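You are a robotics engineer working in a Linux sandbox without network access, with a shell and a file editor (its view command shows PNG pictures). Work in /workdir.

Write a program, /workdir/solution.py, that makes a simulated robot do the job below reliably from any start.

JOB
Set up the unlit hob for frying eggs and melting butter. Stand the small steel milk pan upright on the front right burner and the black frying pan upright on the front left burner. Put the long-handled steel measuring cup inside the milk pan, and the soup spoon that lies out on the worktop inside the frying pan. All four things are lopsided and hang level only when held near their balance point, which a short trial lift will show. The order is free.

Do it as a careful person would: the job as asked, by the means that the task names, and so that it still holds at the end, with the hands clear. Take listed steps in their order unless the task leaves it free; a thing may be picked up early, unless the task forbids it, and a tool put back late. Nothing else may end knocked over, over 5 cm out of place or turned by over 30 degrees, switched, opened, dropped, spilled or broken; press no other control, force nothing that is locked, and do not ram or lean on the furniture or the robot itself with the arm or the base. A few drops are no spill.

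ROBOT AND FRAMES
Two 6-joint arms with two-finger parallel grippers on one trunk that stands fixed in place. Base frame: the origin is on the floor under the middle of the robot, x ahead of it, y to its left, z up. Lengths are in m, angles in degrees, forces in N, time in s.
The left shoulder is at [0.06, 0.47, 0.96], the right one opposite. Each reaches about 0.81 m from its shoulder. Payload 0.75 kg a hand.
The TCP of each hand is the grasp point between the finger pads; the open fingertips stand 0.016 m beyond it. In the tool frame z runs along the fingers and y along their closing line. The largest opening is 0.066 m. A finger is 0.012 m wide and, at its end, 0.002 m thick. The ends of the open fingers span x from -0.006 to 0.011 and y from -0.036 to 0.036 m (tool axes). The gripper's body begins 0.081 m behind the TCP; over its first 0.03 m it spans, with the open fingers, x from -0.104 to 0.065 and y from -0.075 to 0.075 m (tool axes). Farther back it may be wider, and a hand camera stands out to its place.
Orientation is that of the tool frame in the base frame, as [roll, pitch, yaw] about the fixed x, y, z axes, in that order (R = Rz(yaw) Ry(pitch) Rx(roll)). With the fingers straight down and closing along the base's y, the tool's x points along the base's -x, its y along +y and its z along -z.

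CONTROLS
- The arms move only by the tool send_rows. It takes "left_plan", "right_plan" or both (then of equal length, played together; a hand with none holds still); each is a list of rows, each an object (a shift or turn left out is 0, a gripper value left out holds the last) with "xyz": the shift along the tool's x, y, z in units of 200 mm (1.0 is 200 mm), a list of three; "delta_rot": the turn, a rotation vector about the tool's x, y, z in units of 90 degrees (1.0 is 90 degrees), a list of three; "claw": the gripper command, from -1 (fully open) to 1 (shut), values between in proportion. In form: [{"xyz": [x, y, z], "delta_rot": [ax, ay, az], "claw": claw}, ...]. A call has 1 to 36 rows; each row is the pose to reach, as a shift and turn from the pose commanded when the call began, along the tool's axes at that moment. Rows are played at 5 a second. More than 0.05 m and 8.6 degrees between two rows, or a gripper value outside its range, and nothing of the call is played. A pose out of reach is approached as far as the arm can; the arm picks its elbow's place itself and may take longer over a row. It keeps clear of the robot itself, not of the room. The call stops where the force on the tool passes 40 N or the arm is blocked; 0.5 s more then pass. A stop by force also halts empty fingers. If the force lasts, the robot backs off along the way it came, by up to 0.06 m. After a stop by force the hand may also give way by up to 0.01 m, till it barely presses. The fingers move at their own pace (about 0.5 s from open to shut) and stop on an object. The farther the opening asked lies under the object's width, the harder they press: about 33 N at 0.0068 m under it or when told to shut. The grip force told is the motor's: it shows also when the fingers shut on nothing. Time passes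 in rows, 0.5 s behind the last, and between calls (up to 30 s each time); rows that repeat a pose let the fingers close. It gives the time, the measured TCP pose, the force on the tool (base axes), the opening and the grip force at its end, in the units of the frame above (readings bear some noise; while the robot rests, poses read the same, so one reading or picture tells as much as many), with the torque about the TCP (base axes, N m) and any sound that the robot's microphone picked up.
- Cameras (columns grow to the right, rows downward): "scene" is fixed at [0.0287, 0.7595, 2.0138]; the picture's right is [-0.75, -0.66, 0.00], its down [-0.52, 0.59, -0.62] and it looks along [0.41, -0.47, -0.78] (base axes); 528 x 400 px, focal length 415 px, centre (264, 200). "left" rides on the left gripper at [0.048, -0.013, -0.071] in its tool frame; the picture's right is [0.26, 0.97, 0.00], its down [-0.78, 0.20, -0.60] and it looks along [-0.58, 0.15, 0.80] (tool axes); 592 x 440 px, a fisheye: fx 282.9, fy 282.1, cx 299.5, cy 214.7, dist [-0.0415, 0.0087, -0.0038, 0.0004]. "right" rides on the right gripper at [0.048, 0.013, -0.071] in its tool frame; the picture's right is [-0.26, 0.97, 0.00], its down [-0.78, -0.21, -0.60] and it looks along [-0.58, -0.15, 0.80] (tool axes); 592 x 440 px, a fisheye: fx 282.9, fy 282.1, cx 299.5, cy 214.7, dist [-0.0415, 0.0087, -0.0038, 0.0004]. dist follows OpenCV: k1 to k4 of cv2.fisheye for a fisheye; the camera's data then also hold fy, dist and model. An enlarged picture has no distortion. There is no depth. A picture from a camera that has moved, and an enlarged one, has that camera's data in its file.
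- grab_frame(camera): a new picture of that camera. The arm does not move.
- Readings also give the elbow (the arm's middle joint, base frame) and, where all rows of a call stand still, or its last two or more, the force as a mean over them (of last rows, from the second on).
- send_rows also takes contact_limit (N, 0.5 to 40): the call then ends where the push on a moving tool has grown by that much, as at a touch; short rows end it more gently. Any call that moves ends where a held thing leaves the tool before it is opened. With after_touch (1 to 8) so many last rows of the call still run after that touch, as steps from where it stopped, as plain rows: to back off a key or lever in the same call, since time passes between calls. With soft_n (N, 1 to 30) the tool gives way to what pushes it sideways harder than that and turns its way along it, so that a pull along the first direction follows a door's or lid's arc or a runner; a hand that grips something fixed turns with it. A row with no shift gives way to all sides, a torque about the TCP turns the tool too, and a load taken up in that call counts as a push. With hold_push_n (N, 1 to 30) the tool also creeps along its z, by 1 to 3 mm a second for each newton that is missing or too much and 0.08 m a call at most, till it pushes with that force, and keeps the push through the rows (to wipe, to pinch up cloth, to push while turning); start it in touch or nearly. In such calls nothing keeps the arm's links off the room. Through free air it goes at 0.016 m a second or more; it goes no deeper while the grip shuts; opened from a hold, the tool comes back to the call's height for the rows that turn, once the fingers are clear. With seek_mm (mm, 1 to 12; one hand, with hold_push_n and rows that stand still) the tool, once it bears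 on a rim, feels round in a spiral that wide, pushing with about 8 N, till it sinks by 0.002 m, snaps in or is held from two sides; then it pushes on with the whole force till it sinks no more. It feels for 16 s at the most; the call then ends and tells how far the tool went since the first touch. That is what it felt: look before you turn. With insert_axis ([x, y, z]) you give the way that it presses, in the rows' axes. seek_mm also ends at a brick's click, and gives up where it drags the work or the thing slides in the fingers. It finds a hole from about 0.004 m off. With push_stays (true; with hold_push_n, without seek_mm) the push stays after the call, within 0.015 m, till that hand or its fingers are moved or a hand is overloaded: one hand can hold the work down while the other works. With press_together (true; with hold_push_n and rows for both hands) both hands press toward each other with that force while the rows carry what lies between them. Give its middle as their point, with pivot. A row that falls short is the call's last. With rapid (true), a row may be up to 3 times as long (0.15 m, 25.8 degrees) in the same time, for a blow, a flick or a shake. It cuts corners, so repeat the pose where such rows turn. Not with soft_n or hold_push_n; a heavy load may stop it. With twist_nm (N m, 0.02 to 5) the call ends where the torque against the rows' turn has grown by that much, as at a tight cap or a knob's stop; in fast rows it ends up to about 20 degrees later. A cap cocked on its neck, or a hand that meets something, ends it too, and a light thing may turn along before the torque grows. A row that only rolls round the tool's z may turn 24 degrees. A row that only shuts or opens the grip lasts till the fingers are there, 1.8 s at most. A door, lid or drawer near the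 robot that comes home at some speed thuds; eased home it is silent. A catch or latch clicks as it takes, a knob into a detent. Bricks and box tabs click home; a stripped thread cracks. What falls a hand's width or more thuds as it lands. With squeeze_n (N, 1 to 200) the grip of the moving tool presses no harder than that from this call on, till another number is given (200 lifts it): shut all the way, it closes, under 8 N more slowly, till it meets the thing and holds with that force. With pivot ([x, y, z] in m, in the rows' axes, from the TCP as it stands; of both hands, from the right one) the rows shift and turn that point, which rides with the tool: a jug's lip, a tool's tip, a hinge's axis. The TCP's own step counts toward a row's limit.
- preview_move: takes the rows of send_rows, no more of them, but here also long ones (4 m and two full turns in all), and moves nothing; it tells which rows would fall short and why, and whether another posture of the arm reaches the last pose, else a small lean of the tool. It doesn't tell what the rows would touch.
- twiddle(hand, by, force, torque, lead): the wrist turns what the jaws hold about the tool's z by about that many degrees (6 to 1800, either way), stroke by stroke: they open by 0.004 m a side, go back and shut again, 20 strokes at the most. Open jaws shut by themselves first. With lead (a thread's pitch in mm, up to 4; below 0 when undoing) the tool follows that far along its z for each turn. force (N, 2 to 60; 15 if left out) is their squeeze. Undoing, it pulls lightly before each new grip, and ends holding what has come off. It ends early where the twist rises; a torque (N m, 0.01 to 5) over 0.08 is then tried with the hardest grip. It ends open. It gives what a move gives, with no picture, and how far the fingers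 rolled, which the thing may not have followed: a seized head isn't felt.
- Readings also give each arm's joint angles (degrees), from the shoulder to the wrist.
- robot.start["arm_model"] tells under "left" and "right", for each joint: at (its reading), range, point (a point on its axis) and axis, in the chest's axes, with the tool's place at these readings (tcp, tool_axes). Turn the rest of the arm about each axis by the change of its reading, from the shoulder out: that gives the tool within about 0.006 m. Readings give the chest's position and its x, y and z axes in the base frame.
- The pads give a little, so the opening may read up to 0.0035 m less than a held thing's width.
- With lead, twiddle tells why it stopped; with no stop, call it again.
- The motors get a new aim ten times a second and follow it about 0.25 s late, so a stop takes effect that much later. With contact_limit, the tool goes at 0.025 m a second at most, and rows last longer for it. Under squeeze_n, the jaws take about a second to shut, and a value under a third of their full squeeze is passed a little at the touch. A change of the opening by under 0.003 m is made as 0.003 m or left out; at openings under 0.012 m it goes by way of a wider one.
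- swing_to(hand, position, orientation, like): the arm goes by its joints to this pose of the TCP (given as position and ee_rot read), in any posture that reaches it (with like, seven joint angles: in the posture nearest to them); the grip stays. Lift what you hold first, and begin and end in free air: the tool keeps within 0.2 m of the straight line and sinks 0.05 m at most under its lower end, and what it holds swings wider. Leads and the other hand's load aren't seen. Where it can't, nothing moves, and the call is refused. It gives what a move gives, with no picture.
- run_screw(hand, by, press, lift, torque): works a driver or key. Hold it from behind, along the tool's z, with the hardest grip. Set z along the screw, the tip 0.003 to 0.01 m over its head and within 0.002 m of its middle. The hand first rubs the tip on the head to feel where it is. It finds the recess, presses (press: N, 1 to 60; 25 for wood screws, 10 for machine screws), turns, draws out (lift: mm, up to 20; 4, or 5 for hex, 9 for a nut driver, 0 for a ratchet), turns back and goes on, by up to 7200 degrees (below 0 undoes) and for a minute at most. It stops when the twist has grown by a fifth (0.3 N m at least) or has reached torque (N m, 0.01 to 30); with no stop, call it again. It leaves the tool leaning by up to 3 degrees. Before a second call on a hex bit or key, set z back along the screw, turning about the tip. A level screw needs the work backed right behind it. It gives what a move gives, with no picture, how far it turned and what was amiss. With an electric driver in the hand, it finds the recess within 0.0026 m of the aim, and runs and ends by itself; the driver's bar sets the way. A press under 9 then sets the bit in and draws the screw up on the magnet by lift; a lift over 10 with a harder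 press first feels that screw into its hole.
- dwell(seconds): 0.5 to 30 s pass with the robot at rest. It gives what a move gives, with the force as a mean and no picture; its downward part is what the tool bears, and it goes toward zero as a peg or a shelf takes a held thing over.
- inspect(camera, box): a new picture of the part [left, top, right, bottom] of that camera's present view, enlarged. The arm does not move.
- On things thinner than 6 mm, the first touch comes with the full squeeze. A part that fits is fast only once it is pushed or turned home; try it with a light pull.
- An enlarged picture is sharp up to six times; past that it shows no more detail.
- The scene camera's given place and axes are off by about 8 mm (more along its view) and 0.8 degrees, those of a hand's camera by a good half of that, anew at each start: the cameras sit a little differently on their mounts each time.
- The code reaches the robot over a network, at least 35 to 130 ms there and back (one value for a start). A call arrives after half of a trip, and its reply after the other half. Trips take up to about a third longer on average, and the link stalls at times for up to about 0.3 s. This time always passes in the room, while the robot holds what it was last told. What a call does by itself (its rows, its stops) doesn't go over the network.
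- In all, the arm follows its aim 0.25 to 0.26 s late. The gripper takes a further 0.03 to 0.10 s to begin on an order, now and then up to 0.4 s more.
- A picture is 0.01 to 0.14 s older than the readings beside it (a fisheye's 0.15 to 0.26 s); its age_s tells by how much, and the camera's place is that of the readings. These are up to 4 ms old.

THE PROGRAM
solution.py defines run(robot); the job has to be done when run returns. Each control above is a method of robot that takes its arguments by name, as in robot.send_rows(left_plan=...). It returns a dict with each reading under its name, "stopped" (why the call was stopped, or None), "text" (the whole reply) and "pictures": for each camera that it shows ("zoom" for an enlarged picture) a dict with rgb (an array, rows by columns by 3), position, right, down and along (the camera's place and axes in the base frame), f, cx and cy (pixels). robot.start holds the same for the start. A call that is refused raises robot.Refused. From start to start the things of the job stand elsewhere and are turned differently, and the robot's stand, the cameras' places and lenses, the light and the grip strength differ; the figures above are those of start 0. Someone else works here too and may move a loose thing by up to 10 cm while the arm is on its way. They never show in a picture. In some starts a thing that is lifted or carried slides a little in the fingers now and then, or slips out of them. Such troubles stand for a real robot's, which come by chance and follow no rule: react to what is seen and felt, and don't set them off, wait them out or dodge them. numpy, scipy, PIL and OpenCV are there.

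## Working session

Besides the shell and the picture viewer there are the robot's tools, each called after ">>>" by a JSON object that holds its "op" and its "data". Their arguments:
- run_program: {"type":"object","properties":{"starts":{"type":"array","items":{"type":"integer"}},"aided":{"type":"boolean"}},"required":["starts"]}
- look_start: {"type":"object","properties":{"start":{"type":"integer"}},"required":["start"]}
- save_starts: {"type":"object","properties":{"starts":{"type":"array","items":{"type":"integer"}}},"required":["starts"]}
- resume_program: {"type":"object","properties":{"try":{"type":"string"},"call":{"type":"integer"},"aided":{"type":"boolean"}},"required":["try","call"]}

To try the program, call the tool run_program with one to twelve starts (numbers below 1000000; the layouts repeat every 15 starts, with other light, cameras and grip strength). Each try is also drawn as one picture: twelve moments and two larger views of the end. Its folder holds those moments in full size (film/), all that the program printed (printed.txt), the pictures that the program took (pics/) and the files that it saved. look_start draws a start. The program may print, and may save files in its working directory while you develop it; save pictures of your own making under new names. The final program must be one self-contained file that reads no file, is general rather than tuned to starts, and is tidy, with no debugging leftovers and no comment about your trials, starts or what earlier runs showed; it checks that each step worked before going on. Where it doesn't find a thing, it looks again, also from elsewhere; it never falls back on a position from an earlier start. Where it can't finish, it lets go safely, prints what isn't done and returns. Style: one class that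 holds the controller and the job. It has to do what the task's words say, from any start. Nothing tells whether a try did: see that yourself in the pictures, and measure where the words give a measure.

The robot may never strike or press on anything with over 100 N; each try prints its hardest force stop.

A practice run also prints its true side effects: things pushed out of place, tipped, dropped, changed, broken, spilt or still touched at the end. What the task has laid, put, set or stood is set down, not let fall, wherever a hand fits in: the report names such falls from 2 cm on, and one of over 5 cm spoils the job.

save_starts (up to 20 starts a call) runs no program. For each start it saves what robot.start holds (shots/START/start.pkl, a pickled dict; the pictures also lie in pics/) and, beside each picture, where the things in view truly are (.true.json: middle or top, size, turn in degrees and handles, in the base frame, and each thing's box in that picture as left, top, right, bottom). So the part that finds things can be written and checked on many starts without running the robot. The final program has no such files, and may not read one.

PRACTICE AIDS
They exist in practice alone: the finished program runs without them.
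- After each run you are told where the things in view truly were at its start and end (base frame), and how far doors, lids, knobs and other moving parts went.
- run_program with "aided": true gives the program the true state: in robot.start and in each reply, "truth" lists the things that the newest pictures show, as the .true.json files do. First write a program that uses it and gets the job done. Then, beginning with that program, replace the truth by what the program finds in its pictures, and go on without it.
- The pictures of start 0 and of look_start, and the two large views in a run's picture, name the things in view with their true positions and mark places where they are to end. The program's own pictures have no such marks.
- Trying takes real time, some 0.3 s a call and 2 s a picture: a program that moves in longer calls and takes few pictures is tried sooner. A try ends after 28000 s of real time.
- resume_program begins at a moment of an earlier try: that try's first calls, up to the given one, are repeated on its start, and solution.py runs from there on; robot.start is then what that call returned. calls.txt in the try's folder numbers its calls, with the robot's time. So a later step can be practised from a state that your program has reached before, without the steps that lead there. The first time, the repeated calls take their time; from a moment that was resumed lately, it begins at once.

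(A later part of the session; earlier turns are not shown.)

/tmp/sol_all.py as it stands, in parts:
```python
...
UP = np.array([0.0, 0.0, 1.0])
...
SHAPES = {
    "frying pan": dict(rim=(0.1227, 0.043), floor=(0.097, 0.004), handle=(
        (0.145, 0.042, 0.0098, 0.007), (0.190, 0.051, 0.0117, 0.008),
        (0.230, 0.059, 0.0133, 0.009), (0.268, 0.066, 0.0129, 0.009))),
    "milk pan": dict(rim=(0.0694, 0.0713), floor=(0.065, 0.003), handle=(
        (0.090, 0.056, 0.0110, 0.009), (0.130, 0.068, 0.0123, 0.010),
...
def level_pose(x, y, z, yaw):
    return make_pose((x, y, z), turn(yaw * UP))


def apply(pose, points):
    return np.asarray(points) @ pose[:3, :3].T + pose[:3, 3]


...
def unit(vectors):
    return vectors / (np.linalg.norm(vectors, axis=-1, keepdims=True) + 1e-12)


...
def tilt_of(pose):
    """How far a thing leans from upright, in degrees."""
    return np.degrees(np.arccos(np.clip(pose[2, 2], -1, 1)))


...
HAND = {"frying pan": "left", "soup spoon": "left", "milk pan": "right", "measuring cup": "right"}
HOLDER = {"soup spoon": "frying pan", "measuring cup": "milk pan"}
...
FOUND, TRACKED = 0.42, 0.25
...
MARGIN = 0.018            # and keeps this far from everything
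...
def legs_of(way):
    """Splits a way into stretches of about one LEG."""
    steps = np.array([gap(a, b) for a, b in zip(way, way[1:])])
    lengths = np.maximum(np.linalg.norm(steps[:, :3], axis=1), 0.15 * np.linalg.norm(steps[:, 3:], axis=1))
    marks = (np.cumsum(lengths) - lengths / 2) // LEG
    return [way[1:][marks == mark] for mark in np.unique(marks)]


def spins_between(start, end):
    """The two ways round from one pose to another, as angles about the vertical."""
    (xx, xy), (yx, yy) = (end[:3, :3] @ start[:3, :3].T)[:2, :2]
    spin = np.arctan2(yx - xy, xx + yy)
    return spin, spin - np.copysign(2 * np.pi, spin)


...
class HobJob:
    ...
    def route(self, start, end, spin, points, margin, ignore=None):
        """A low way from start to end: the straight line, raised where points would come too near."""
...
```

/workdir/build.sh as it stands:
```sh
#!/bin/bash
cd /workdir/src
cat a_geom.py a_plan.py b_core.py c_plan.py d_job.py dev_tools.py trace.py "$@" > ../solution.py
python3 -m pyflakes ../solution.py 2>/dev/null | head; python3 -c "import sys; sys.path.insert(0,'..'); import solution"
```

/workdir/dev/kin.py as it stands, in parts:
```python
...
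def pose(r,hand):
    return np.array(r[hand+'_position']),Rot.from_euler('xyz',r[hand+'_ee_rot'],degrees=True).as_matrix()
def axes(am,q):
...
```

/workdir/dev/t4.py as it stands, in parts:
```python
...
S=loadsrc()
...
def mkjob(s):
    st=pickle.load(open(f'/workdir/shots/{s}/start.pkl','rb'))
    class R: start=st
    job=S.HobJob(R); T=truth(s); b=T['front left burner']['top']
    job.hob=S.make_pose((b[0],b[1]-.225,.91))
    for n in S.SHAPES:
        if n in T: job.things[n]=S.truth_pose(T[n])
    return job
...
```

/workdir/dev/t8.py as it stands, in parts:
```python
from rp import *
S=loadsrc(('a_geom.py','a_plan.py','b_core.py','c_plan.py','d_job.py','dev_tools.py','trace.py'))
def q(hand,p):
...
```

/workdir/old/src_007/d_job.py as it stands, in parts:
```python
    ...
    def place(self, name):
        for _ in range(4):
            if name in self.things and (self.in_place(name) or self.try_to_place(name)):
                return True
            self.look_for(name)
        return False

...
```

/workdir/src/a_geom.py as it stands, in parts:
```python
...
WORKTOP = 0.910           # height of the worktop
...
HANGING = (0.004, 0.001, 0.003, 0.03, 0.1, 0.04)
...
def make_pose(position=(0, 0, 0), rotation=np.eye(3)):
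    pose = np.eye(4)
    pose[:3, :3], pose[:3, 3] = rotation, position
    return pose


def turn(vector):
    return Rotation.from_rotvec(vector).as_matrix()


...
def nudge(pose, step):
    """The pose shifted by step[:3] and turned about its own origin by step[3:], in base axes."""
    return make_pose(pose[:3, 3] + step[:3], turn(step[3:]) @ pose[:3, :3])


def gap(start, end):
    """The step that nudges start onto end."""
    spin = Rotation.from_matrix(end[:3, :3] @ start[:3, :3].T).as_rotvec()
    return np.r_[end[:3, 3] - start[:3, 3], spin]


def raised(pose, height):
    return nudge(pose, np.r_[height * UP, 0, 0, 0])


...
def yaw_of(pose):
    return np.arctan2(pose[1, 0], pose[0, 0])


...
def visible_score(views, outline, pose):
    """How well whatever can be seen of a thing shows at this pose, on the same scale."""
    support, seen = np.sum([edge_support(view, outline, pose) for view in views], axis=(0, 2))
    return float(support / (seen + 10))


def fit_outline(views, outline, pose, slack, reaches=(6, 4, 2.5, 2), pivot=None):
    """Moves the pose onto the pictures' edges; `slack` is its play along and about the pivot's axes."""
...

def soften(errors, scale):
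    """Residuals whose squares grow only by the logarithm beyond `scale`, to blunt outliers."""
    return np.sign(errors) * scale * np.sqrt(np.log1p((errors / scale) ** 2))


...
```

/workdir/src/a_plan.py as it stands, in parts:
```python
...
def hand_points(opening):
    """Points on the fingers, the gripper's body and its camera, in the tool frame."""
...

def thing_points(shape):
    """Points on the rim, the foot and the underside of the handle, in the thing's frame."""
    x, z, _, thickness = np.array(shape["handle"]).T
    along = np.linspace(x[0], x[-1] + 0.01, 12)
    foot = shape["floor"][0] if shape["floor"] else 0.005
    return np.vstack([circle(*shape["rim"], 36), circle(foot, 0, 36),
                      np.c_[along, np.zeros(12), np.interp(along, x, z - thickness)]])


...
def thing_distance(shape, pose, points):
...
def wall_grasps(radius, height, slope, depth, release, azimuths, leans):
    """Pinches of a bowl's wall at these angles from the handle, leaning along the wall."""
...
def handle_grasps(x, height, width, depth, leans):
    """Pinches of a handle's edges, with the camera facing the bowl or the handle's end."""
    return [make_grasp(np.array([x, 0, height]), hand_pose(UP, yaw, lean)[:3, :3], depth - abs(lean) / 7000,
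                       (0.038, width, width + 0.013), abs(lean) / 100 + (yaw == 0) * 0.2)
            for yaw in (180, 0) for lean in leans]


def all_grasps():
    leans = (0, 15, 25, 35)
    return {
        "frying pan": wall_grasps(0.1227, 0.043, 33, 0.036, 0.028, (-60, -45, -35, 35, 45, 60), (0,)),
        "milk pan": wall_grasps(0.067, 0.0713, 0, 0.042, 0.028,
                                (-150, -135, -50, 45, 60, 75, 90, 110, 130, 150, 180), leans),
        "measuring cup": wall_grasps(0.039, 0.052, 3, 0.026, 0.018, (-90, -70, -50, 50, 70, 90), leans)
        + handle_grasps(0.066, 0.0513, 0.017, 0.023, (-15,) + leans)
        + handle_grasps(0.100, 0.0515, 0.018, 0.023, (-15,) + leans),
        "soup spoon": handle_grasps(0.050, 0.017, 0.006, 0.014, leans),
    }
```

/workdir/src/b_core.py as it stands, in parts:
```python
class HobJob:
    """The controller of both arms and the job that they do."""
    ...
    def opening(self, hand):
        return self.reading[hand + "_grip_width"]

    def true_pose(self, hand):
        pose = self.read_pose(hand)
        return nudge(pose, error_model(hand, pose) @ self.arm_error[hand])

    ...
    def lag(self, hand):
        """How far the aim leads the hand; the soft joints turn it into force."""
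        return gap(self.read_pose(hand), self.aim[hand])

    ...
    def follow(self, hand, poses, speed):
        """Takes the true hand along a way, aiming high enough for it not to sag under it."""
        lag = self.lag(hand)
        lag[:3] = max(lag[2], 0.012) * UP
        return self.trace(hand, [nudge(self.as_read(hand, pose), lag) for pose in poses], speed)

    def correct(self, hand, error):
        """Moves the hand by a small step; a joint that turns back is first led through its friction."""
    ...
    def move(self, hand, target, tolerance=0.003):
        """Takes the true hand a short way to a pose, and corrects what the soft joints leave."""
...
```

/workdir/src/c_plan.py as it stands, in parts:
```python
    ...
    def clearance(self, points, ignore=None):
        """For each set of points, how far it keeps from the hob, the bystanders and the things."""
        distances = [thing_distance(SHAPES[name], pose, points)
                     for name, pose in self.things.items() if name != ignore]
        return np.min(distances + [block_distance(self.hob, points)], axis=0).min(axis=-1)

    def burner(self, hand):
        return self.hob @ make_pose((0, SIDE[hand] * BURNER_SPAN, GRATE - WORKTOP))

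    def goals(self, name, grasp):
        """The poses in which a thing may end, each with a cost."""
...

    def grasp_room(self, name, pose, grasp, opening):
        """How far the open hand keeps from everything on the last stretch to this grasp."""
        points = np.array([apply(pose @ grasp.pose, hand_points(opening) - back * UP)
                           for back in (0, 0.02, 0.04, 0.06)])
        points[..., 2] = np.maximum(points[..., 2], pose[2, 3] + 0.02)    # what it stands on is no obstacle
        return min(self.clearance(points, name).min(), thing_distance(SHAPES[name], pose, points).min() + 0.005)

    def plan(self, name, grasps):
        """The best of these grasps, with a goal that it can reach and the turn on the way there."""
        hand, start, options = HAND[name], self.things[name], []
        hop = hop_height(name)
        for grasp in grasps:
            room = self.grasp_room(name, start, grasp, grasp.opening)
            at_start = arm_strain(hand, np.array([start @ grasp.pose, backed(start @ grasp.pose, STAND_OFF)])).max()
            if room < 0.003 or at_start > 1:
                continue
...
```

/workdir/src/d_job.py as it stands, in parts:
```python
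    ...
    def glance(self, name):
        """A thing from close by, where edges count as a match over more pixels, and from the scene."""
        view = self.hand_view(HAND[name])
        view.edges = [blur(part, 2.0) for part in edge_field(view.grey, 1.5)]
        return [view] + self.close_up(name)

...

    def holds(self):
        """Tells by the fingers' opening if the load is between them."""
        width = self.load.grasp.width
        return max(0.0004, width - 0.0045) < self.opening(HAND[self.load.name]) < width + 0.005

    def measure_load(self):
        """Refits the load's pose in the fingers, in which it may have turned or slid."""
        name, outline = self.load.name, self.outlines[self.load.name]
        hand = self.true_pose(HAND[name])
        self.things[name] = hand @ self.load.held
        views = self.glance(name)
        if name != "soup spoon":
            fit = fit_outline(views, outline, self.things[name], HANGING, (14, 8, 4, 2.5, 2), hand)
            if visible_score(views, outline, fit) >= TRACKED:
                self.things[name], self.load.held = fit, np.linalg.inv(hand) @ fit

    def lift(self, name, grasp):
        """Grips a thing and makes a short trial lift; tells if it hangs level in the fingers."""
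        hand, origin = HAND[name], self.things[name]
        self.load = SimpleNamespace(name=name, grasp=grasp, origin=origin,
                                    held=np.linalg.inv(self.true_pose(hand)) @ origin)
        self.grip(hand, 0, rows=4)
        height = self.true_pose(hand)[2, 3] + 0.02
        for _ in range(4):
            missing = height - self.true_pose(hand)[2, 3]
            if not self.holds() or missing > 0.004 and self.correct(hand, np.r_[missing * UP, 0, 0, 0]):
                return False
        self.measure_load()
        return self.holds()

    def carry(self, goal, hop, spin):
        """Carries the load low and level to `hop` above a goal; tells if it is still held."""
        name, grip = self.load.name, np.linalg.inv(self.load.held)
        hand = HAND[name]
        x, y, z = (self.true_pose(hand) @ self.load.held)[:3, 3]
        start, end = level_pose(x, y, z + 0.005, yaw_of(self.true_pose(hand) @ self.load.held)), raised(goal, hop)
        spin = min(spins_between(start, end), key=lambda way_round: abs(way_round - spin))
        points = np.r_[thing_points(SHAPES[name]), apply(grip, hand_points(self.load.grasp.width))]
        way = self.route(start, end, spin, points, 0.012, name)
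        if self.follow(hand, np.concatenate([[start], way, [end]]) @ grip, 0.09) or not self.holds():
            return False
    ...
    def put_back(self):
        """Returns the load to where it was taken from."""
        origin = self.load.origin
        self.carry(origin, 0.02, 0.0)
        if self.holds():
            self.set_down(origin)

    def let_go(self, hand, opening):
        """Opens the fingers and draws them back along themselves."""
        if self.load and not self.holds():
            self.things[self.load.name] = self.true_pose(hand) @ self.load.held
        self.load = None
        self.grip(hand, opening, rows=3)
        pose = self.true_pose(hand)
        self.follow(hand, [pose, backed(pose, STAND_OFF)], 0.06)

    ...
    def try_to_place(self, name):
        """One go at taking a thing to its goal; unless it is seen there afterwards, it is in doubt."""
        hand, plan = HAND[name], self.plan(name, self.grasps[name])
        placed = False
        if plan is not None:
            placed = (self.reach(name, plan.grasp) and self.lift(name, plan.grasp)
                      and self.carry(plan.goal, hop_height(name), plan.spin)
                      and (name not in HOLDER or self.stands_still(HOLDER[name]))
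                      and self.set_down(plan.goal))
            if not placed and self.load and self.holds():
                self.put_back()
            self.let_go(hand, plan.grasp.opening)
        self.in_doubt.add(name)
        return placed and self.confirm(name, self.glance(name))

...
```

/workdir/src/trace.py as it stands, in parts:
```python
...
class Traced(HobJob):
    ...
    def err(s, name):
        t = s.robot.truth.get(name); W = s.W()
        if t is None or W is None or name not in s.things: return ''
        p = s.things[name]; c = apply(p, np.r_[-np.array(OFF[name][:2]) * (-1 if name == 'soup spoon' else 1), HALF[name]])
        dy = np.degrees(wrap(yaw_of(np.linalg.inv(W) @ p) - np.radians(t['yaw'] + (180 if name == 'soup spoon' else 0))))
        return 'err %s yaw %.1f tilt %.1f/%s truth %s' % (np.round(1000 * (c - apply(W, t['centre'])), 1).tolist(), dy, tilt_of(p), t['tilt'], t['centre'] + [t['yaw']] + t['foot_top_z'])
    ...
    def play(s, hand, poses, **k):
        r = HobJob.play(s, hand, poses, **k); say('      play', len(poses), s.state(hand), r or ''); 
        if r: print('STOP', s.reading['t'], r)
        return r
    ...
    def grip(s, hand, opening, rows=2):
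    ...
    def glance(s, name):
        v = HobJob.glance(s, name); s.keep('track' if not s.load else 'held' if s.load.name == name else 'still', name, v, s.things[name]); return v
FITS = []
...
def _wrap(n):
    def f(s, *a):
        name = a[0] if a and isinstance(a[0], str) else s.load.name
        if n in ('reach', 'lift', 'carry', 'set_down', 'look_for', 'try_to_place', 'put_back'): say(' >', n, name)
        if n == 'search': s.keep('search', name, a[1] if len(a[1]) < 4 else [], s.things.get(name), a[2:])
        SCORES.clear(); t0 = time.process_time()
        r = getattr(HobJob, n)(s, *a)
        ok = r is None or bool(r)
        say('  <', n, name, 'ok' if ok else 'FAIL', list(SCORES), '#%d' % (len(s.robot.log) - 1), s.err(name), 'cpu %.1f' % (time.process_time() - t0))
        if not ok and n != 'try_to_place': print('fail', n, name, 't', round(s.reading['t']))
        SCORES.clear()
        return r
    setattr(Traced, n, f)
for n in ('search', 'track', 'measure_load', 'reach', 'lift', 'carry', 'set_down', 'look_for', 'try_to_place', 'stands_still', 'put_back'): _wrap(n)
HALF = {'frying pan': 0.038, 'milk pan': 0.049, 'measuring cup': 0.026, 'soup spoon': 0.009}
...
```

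```bash
cd /workdir/src && python3 - <<'E'
s=open('c_plan.py').read()
a=s.index('    def grasp_room'); b=s.index('    def plan(')
s=s[:a]+'''    def grasp_room(self, name, pose, grasp, opening):
        """How far the open hand keeps from all else on the last stretch to this grasp."""
        points = apply(pose @ grasp.pose, approach_points(opening))
        points[..., 2] = np.maximum(points[..., 2], pose[2, 3] + 0.02)    # what it stands on is no obstacle
        return self.clearance(points, name).min()

'''+s[b:]
open('c_plan.py','w').write(s)
s=open('a_plan.py').read()
s=s.replace('''def thing_points(shape):''','''def approach_points(opening):
    """The hand's points all along the last stretch to a grasp."""
    return np.vstack([hand_points(opening) - back * UP for back in (0, 0.02, 0.04, 0.06)])


def thing_points(shape):''')
open('a_plan.py','w').write(s)
E
cd ../dev && cat > t11.py <<'E'
from t4 import *
job=mkjob(2); job.things['milk pan']=job.burner('right')@S.level_pose(0,0,0,np.pi)
for n in S.SHAPES:
  for g in job.grasps[n]:
    own=S.thing_distance(S.SHAPES[n],g.pose*0+np.eye(4),S.apply(g.pose,S.approach_points(g.opening))).min()
    c=g.contact; out='%s r%.3f az%4.0f t%2.0f cx%+.1f own %.0f'%(n[:4],np.hypot(*c[:2]),np.degrees(np.arctan2(c[1],c[0])),180-S.tilt_of(g.pose),g.pose[:3,0]@S.unit(c*[1,1,0]),1000*own)
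    if n=='measuring cup':
        if np.hypot(*c[:2])>.05 or abs(np.degrees(np.arctan2(c[1],c[0]))-50)<1: print(out,'goal %.0f'%(1000*job.grasp_room(n,job.goals(n,g)[9][0],g,g.release)))
    elif own<.006: print(out)
E
python3 t11.py
```

```text
milk r0.067 az-150 t25 cx+0.0 own 5
milk r0.067 az-150 t35 cx+0.0 own 0
milk r0.067 az-150 t25 cx-0.0 own 5
milk r0.067 az-150 t35 cx-0.0 own 0
milk r0.067 az-135 t25 cx+0.0 own 5
milk r0.067 az-135 t35 cx+0.0 own 0
milk r0.067 az-135 t25 cx-0.0 own 5
milk r0.067 az-135 t35 cx-0.0 own 0
milk r0.067 az -50 t25 cx+0.0 own 5
milk r0.067 az -50 t35 cx+0.0 own 0
milk r0.067 az -50 t25 cx-0.0 own -5
milk r0.067 az -50 t35 cx-0.0 own -10
milk r0.067 az  45 t25 cx+0.0 own -8
milk r0.067 az  45 t35 cx+0.0 own -12
milk r0.067 az  45 t25 cx-0.0 own 5
milk r0.067 az  45 t35 cx-0.0 own 0
milk r0.067 az  60 t25 cx-0.0 own -1
milk r0.067 az  60 t35 cx-0.0 own -8
milk r0.067 az  60 t25 cx+0.0 own 5
milk r0.067 az  60 t35 cx+0.0 own 0
milk r0.067 az  75 t25 cx-0.0 own 3
milk r0.067 az  75 t35 cx-0.0 own -7
milk r0.067 az  75 t25 cx+0.0 own 5
milk r0.067 az  75 t35 cx+0.0 own 0
milk r0.067 az  90 t25 cx-0.0 own 5
milk r0.067 az  90 t35 cx+0.0 own 0
milk r0.067 az  90 t25 cx+0.0 own 5
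milk r0.067 az  90 t35 cx-0.0 own 0
milk r0.067 az 110 t25 cx-0.0 own 5
milk r0.067 az 110 t35 cx-0.0 own 0
milk r0.067 az 110 t25 cx+0.0 own 5
milk r0.067 az 110 t35 cx+0.0 own 0
milk r0.067 az 130 t25 cx+0.0 own 5
milk r0.067 az 130 t35 cx+0.0 own 0
milk r0.067 az 130 t25 cx-0.0 own 5
milk r0.067 az 130 t35 cx-0.0 own 0
milk r0.067 az 150 t25 cx-0.0 own 5
milk r0.067 az 150 t35 cx-0.0 own 0
milk r0.067 az 150 t25 cx+0.0 own 5
milk r0.067 az 150 t35 cx+0.0 own 0
milk r0.067 az 180 t25 cx+0.0 own 5
milk r0.067 az 180 t35 cx+0.0 own 0
milk r0.067 az 180 t25 cx-0.0 own 5
milk r0.067 az 180 t35 cx-0.0 own 0
meas r0.038 az  50 t 3 cx-0.0 own 9 goal 13
meas r0.038 az  50 t15 cx-0.0 own 7 goal 14
meas r0.038 az  50 t25 cx-0.0 own 5 goal 11
meas r0.038 az  50 t35 cx-0.0 own 1 goal 6
meas r0.038 az  50 t 3 cx+0.0 own 9 goal 11
meas r0.038 az  50 t15 cx-0.0 own 7 goal 7
meas r0.038 az  50 t25 cx-0.0 own 5 goal 1
meas r0.038 az  50 t35 cx-0.0 own 1 goal 1
meas r0.066 az   0 t15 cx+1.0 own 7 goal 1
meas r0.066 az   0 t 0 cx+1.0 own 7 goal 3
meas r0.066 az   0 t15 cx+1.0 own 7 goal 2
meas r0.066 az   0 t25 cx+0.9 own 7 goal 2
meas r0.066 az   0 t35 cx+0.8 own 7 goal 2
meas r0.066 az   0 t15 cx-1.0 own 7 goal 7
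meas r0.066 az   0 t 0 cx-1.0 own 7 goal 8
meas r0.066 az   0 t15 cx-1.0 own 7 goal 7
meas r0.066 az   0 t25 cx-0.9 own 7 goal 5
meas r0.066 az   0 t35 cx-0.8 own 7 goal 4
meas r0.100 az   0 t15 cx+1.0 own 7 goal 13
meas r0.100 az   0 t 0 cx+1.0 own 7 goal 15
meas r0.100 az   0 t15 cx+1.0 own 7 goal 15
meas r0.100 az   0 t25 cx+0.9 own 7 goal 14
meas r0.100 az   0 t35 cx+0.8 own 7 goal 11
meas r0.100 az   0 t15 cx-1.0 own 7 goal 9
meas r0.100 az   0 t 0 cx-1.0 own 7 goal 9
meas r0.100 az   0 t15 cx-1.0 own 7 goal 8
meas r0.100 az   0 t25 cx-0.9 own 7 goal 6
meas r0.100 az   0 t35 cx-0.8 own 7 goal 5
```

```bash
cd /workdir/src && python3 - <<'E'
s=open('a_plan.py').read()
a=s.index('def all_grasps')
s=s[:a]+'''def all_grasps():
    """For each thing, the grasps that the open hand can take without meeting the thing itself."""
    leans = (0, 15, 25, 35)
    grasps = {
        "frying pan": wall_grasps(0.1227, 0.043, 33, 0.036, 0.028, (-60, -45, -35, 35, 45, 60), (0,)),
        "milk pan": wall_grasps(0.067, 0.0713, 0, 0.042, 0.028,
                                (-150, -135, -110, -90, -70, -50, 45, 60, 75, 90, 110, 130, 150, 180), leans),
        "measuring cup": wall_grasps(0.039, 0.052, 3, 0.026, 0.018, (-90, -70, -50, 50, 70, 90), leans)
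        + handle_grasps(0.059, 0.0513, 0.017, 0.023, (-15,) + leans)
        + handle_grasps(0.100, 0.0515, 0.018, 0.023, (-15,) + leans),
        "soup spoon": handle_grasps(0.050, 0.017, 0.006, 0.014, leans),
    }
    return {name: [grasp for grasp in grasps[name] if thing_distance(
        SHAPES[name], grasp.pose @ np.linalg.inv(grasp.pose), apply(grasp.pose, approach_points(grasp.opening))).min() > 0.002]
        for name in SHAPES}
'''
s=s.replace("grasp.pose @ np.linalg.inv(grasp.pose)","np.eye(4)").replace("(-150, -135, -110, -90, -70, -50, 45","(-150, -135, -50, 45")
open('a_plan.py','w').write(s)
E
cd .. && python3 dev/t4.py 2>&1 | cut -c1-130 | sort -s -k2,2 | sed 's/ cost/ c/; s/strain/s/' | grep -E "meas|NO|^0 "
```

```text
0 frying r 0.110 az  -35 tilt 33 yaw  178> 180 spin    2 c 0.89 s 0.00 room 0.041 0.020 h 0.03 0.1s
0 measur r 0.100 az    0 tilt 35 yaw  177>-135 spin   48 c 2.41 s 0.77 room 0.272 0.011 h 0.09 0.7s
1 measur r 0.100 az    0 tilt 25 yaw  104>-135 spin  121 c 1.55 s 0.36 room 0.167 0.014 h 0.09 1.1s
2 measur r 0.100 az    0 tilt 25 yaw -145>-150 spin   -5 c 1.35 s 0.31 room 0.126 0.014 h 0.12 1.5s
3 measur r 0.059 az    0 tilt 35 yaw   48>  15 spin  -33 c 1.67 s 0.17 room 0.067 0.007 h 0.09 0.8s
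4 measur r 0.100 az    0 tilt 15 yaw -166>-165 spin    1 c 1.09 s 0.21 room 0.203 0.015 h 0.11 2.6s
5 measur r 0.059 az    0 tilt 25 yaw   12>  15 spin    3 c 1.25 s 0.32 room 0.064 0.011 h 0.10 1.7s
6 measur r 0.100 az    0 tilt 35 yaw -170>-135 spin   35 c 1.54 s 0.19 room 0.269 0.011 h 0.09 0.8s
7 measur r 0.059 az    0 tilt 35 yaw  -47>  15 spin   62 c 1.92 s 0.38 room 0.076 0.007 h 0.09 0.7s
8 measur r 0.100 az    0 tilt 15 yaw -166>-135 spin   31 c 1.02 s 0.15 room 0.182 0.015 h 0.09 1.3s
9 measur r 0.038 az   50 tilt 25 yaw -110>-120 spin  -10 c 1.33 s 0.57 room 0.137 0.011 h 0.09 1.1s
10 measur r 0.100 az    0 tilt 25 yaw  108>-165 spin   87 c 1.40 s 0.30 room 0.079 0.014 h 0.09 0.9s
11 measur r 0.100 az    0 tilt 25 yaw  156>-135 spin   69 c 1.56 s 0.47 room 0.238 0.014 h 0.09 1.0s
12 measur r 0.059 az    0 tilt 35 yaw -100>  15 spin  115 c 2.07 s 0.38 room 0.065 0.007 h 0.09 0.7s
13 measur r 0.059 az    0 tilt 25 yaw   -1>   0 spin    1 c 1.06 s 0.14 room 0.170 0.011 h 0.09 1.0s
14 measur r 0.059 az    0 tilt 25 yaw   27>  30 spin    3 c 1.55 s 0.59 room 0.076 0.011 h 0.09 1.0s
0 milk p r 0.067 az   75 tilt 25 yaw -172>-180 spin   -8 c 1.87 s 0.74 room 0.042 0.024 h 0.03 0.3s
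0 soup s r 0.050 az    0 tilt 25 yaw   73> -30 spin -103 c 1.82 s 0.83 room 0.133 0.017 h 0.07 0.6s
```

```bash
cd /workdir/src && python3 - <<'E'
s=open('d_job.py').read()
a=s.index('    def holds(self'); b=s.index('    def let_go(')
s=s[:a]+'''    def holds(self):
        """Tells by the fingers' opening if there is a load between them."""
        return self.load is not None and 0.0006 < self.opening(HAND[self.load.name]) < self.load.grasp.width + 0.008

    def measure_load(self):
        """Refits the load's pose in the fingers, where it may have turned or slid."""
        load, hand = self.load, self.true_pose(HAND[self.load.name])
        self.things[load.name] = hand @ load.held
        # The spoon is too slender to be measured between the fingers.
        if load.name != "soup spoon":
            score, pose = fit_hanging(self.glance(load.name), self.outlines[load.name], hand, load.held)
            if score >= TRACKED:
                self.things[load.name], load.held = pose, np.linalg.inv(hand) @ pose

    def droop(self):
        """The turn of the load in the fingers since it was gripped, about the tool's axes."""
        return gap(self.load.gripped, self.load.held)[3:]

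    def firmly_held(self):
        """Tells if the load is still deep in the fingers and hangs nearly level."""
        if not self.holds():
            return False
        self.measure_load()
        slide = apply(self.load.held - self.load.gripped, self.load.grasp.contact)[2]
        return slide < 0.012 and np.linalg.norm(self.droop()) < self.load.leeway

    def hand_on_load(self):
        """The hand's pose in the frame of the load, set level as far as a small turn of the hand can."""
        droop = self.droop()
        rest = max(np.linalg.norm(droop) - np.radians(12), 0)
        levelled = nudge(self.load.held, np.r_[0, 0, 0, -rest * unit(droop)])
        return raised(np.linalg.inv(levelled), SHAPES[self.load.name]["rim"][0] * np.sin(rest))

    def lift(self, name, grasp):
        """Grips a thing and makes a short trial lift; tells if it hangs level in the fingers."""
        hand, origin = HAND[name], self.things[name]
        held = np.linalg.inv(self.true_pose(hand)) @ origin
        self.load = SimpleNamespace(name=name, grasp=grasp, origin=origin, gripped=held, held=held,
                                    leeway=np.radians(15))
        self.grip(hand, 0, rows=4)
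        height = self.true_pose(hand)[2, 3] + 0.025
        for _ in range(4):
            missing = height - self.true_pose(hand)[2, 3]
            if not self.holds() or missing > 0.004 and self.correct(hand, np.r_[missing * UP, 0, 0, 0]):
                return False
        return self.firmly_held()

    def carry(self, goal, hop, spin):
        """Carries the load low and level to `hop` above a goal, leg by leg; tells if it got there."""
        name, hand = self.load.name, HAND[self.load.name]
        if name in HOLDER:
            self.load.leeway = np.radians(60)
        now = self.true_pose(hand) @ np.linalg.inv(self.hand_on_load())
        start, end = level_pose(*now[:3, 3], yaw_of(now)), raised(goal, hop)
        spin = min(spins_between(start, end), key=lambda way_round: abs(way_round - spin))
        points = np.r_[thing_points(SHAPES[name]), apply(self.hand_on_load(), hand_points(self.opening(hand)))]
        way = self.route(start, end, spin, points, MARGIN, name)
        for leg in legs_of(np.concatenate([[now], way, [end]])):
            if self.follow(hand, leg @ self.hand_on_load(), 0.08) or not self.firmly_held():
                return False
        return True

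    def set_down(self, goal):
        """Lowers the load till it stands; tells if it stayed in the fingers on the way."""
        name, hand = self.load.name, HAND[self.load.name]
        bottom = raised(goal, -0.001 if name in HOLDER else -0.003) @ self.hand_on_load()
        above = raised(bottom, max(self.true_pose(hand)[2, 3] - bottom[2, 3], 0))
        if self.move(hand, above, 0.004):
            return False
        for _ in range(16):
            error = gap(self.true_pose(hand), bottom)
            if error[2] > -0.0015 or self.lag(hand)[2] < -0.003:
                break
            error[2] = max(error[2], min(0.5 * error[2], -0.005), -0.015)
            if self.correct(hand, error * (0.6, 0.6, 1, 0.5, 0.5, 0.5)) or not self.holds():
                return False
        self.things[name] = self.true_pose(hand) @ self.load.held
        return True

    def give_up_load(self):
        """Sets a pan down at once, before it swings or drags; a light thing goes back to its place."""
        if self.load.name in HOLDER:
            self.carry(self.load.origin, 0.025, 0.0)
        hand = HAND[self.load.name]
        for _ in range(16):
            height = (self.true_pose(hand) @ self.load.gripped)[2, 3] - WORKTOP
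            if not self.holds() or height < 0.002 or self.lag(hand)[2] < -0.003:
                break
            self.correct(hand, np.r_[-min(height, 0.015) * UP, 0, 0, 0])
        self.things[self.load.name] = self.true_pose(hand) @ self.load.gripped

'''+s[b:]
s=s.replace('''        if self.load and not self.holds():
            self.things[self.load.name] = self.true_pose(hand) @ self.load.held
''','')
s=s.replace('''            if not placed and self.load and self.holds():
                self.put_back()
            self.let_go(hand, plan.grasp.opening)
''','''            if self.load and not placed:
                self.give_up_load()
                plan.grasp.cost += 0.3
            self.let_go(hand, plan.grasp.release if placed else plan.grasp.opening)
''')
s=s.replace('''        if self.load.name in HOLDER:
            self.carry(self.load.origin''','''        if self.load.name in HOLDER and self.holds():
            self.carry(self.load.origin''')
open('d_job.py','w').write(s)

s=open('a_geom.py').read()
s=s.replace('''def soften(''','''def fit_hanging(views, outline, hand, held):
    """The score and the pose of a thing in the fingers, which may have drooped or slid since `held`."""
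    best = (-1.0, None)
    for slide, droop in ((0, 0), (0, 12), (0, -12), (0.01, 0), (0.02, 0), (0, 25), (0, -25), (0, 40), (0, -40)):
        change = make_pose(hand[2, :3] * -slide, turn([0, np.radians(droop), 0]))
        pose = fit_outline(views, outline, hand @ change @ held, HANGING, (14, 8, 4, 2.5, 2), hand)
        best = max(best, (visible_score(views, outline, pose) - 0.05 * bool(slide or droop), pose),
                   key=lambda fit: fit[0])
        if best[0] > 0.5:
            break
    return best


def soften(''')
open('a_geom.py','w').write(s)

s=open('trace.py').read()
s=s.replace("'put_back'","'give_up_load'").replace("'measure_load', ","'firmly_held', ")
s=s.replace("s.err(name), 'cpu","s.err(name), 'slide %.0f droop %s' % (1000 * apply(s.load.held - s.load.gripped, s.load.grasp.contact)[2], np.degrees(s.droop()).round().tolist()) if s.load else '', 'cpu")
s=s.replace("v, s.things[name]); return v","v, s.things[name], s.load and dict(vars(s.load))); return v")
s=s.replace("        r = HobJob.play(s, hand, poses, **k)","        r = HobJob.play(s, hand, poses, **k)").replace("print('STOP', s.reading['t'], r)","print('STOP', s.reading['t'], r[:70])")
open('trace.py','w').write(s)
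E
cd .. && ./build.sh; grep -n "def apply" -A2 solution.py
```

```text
81:def apply(pose, points):
82-    return np.asarray(points) @ pose[:3, :3].T + pose[:3, 3]
83-
```

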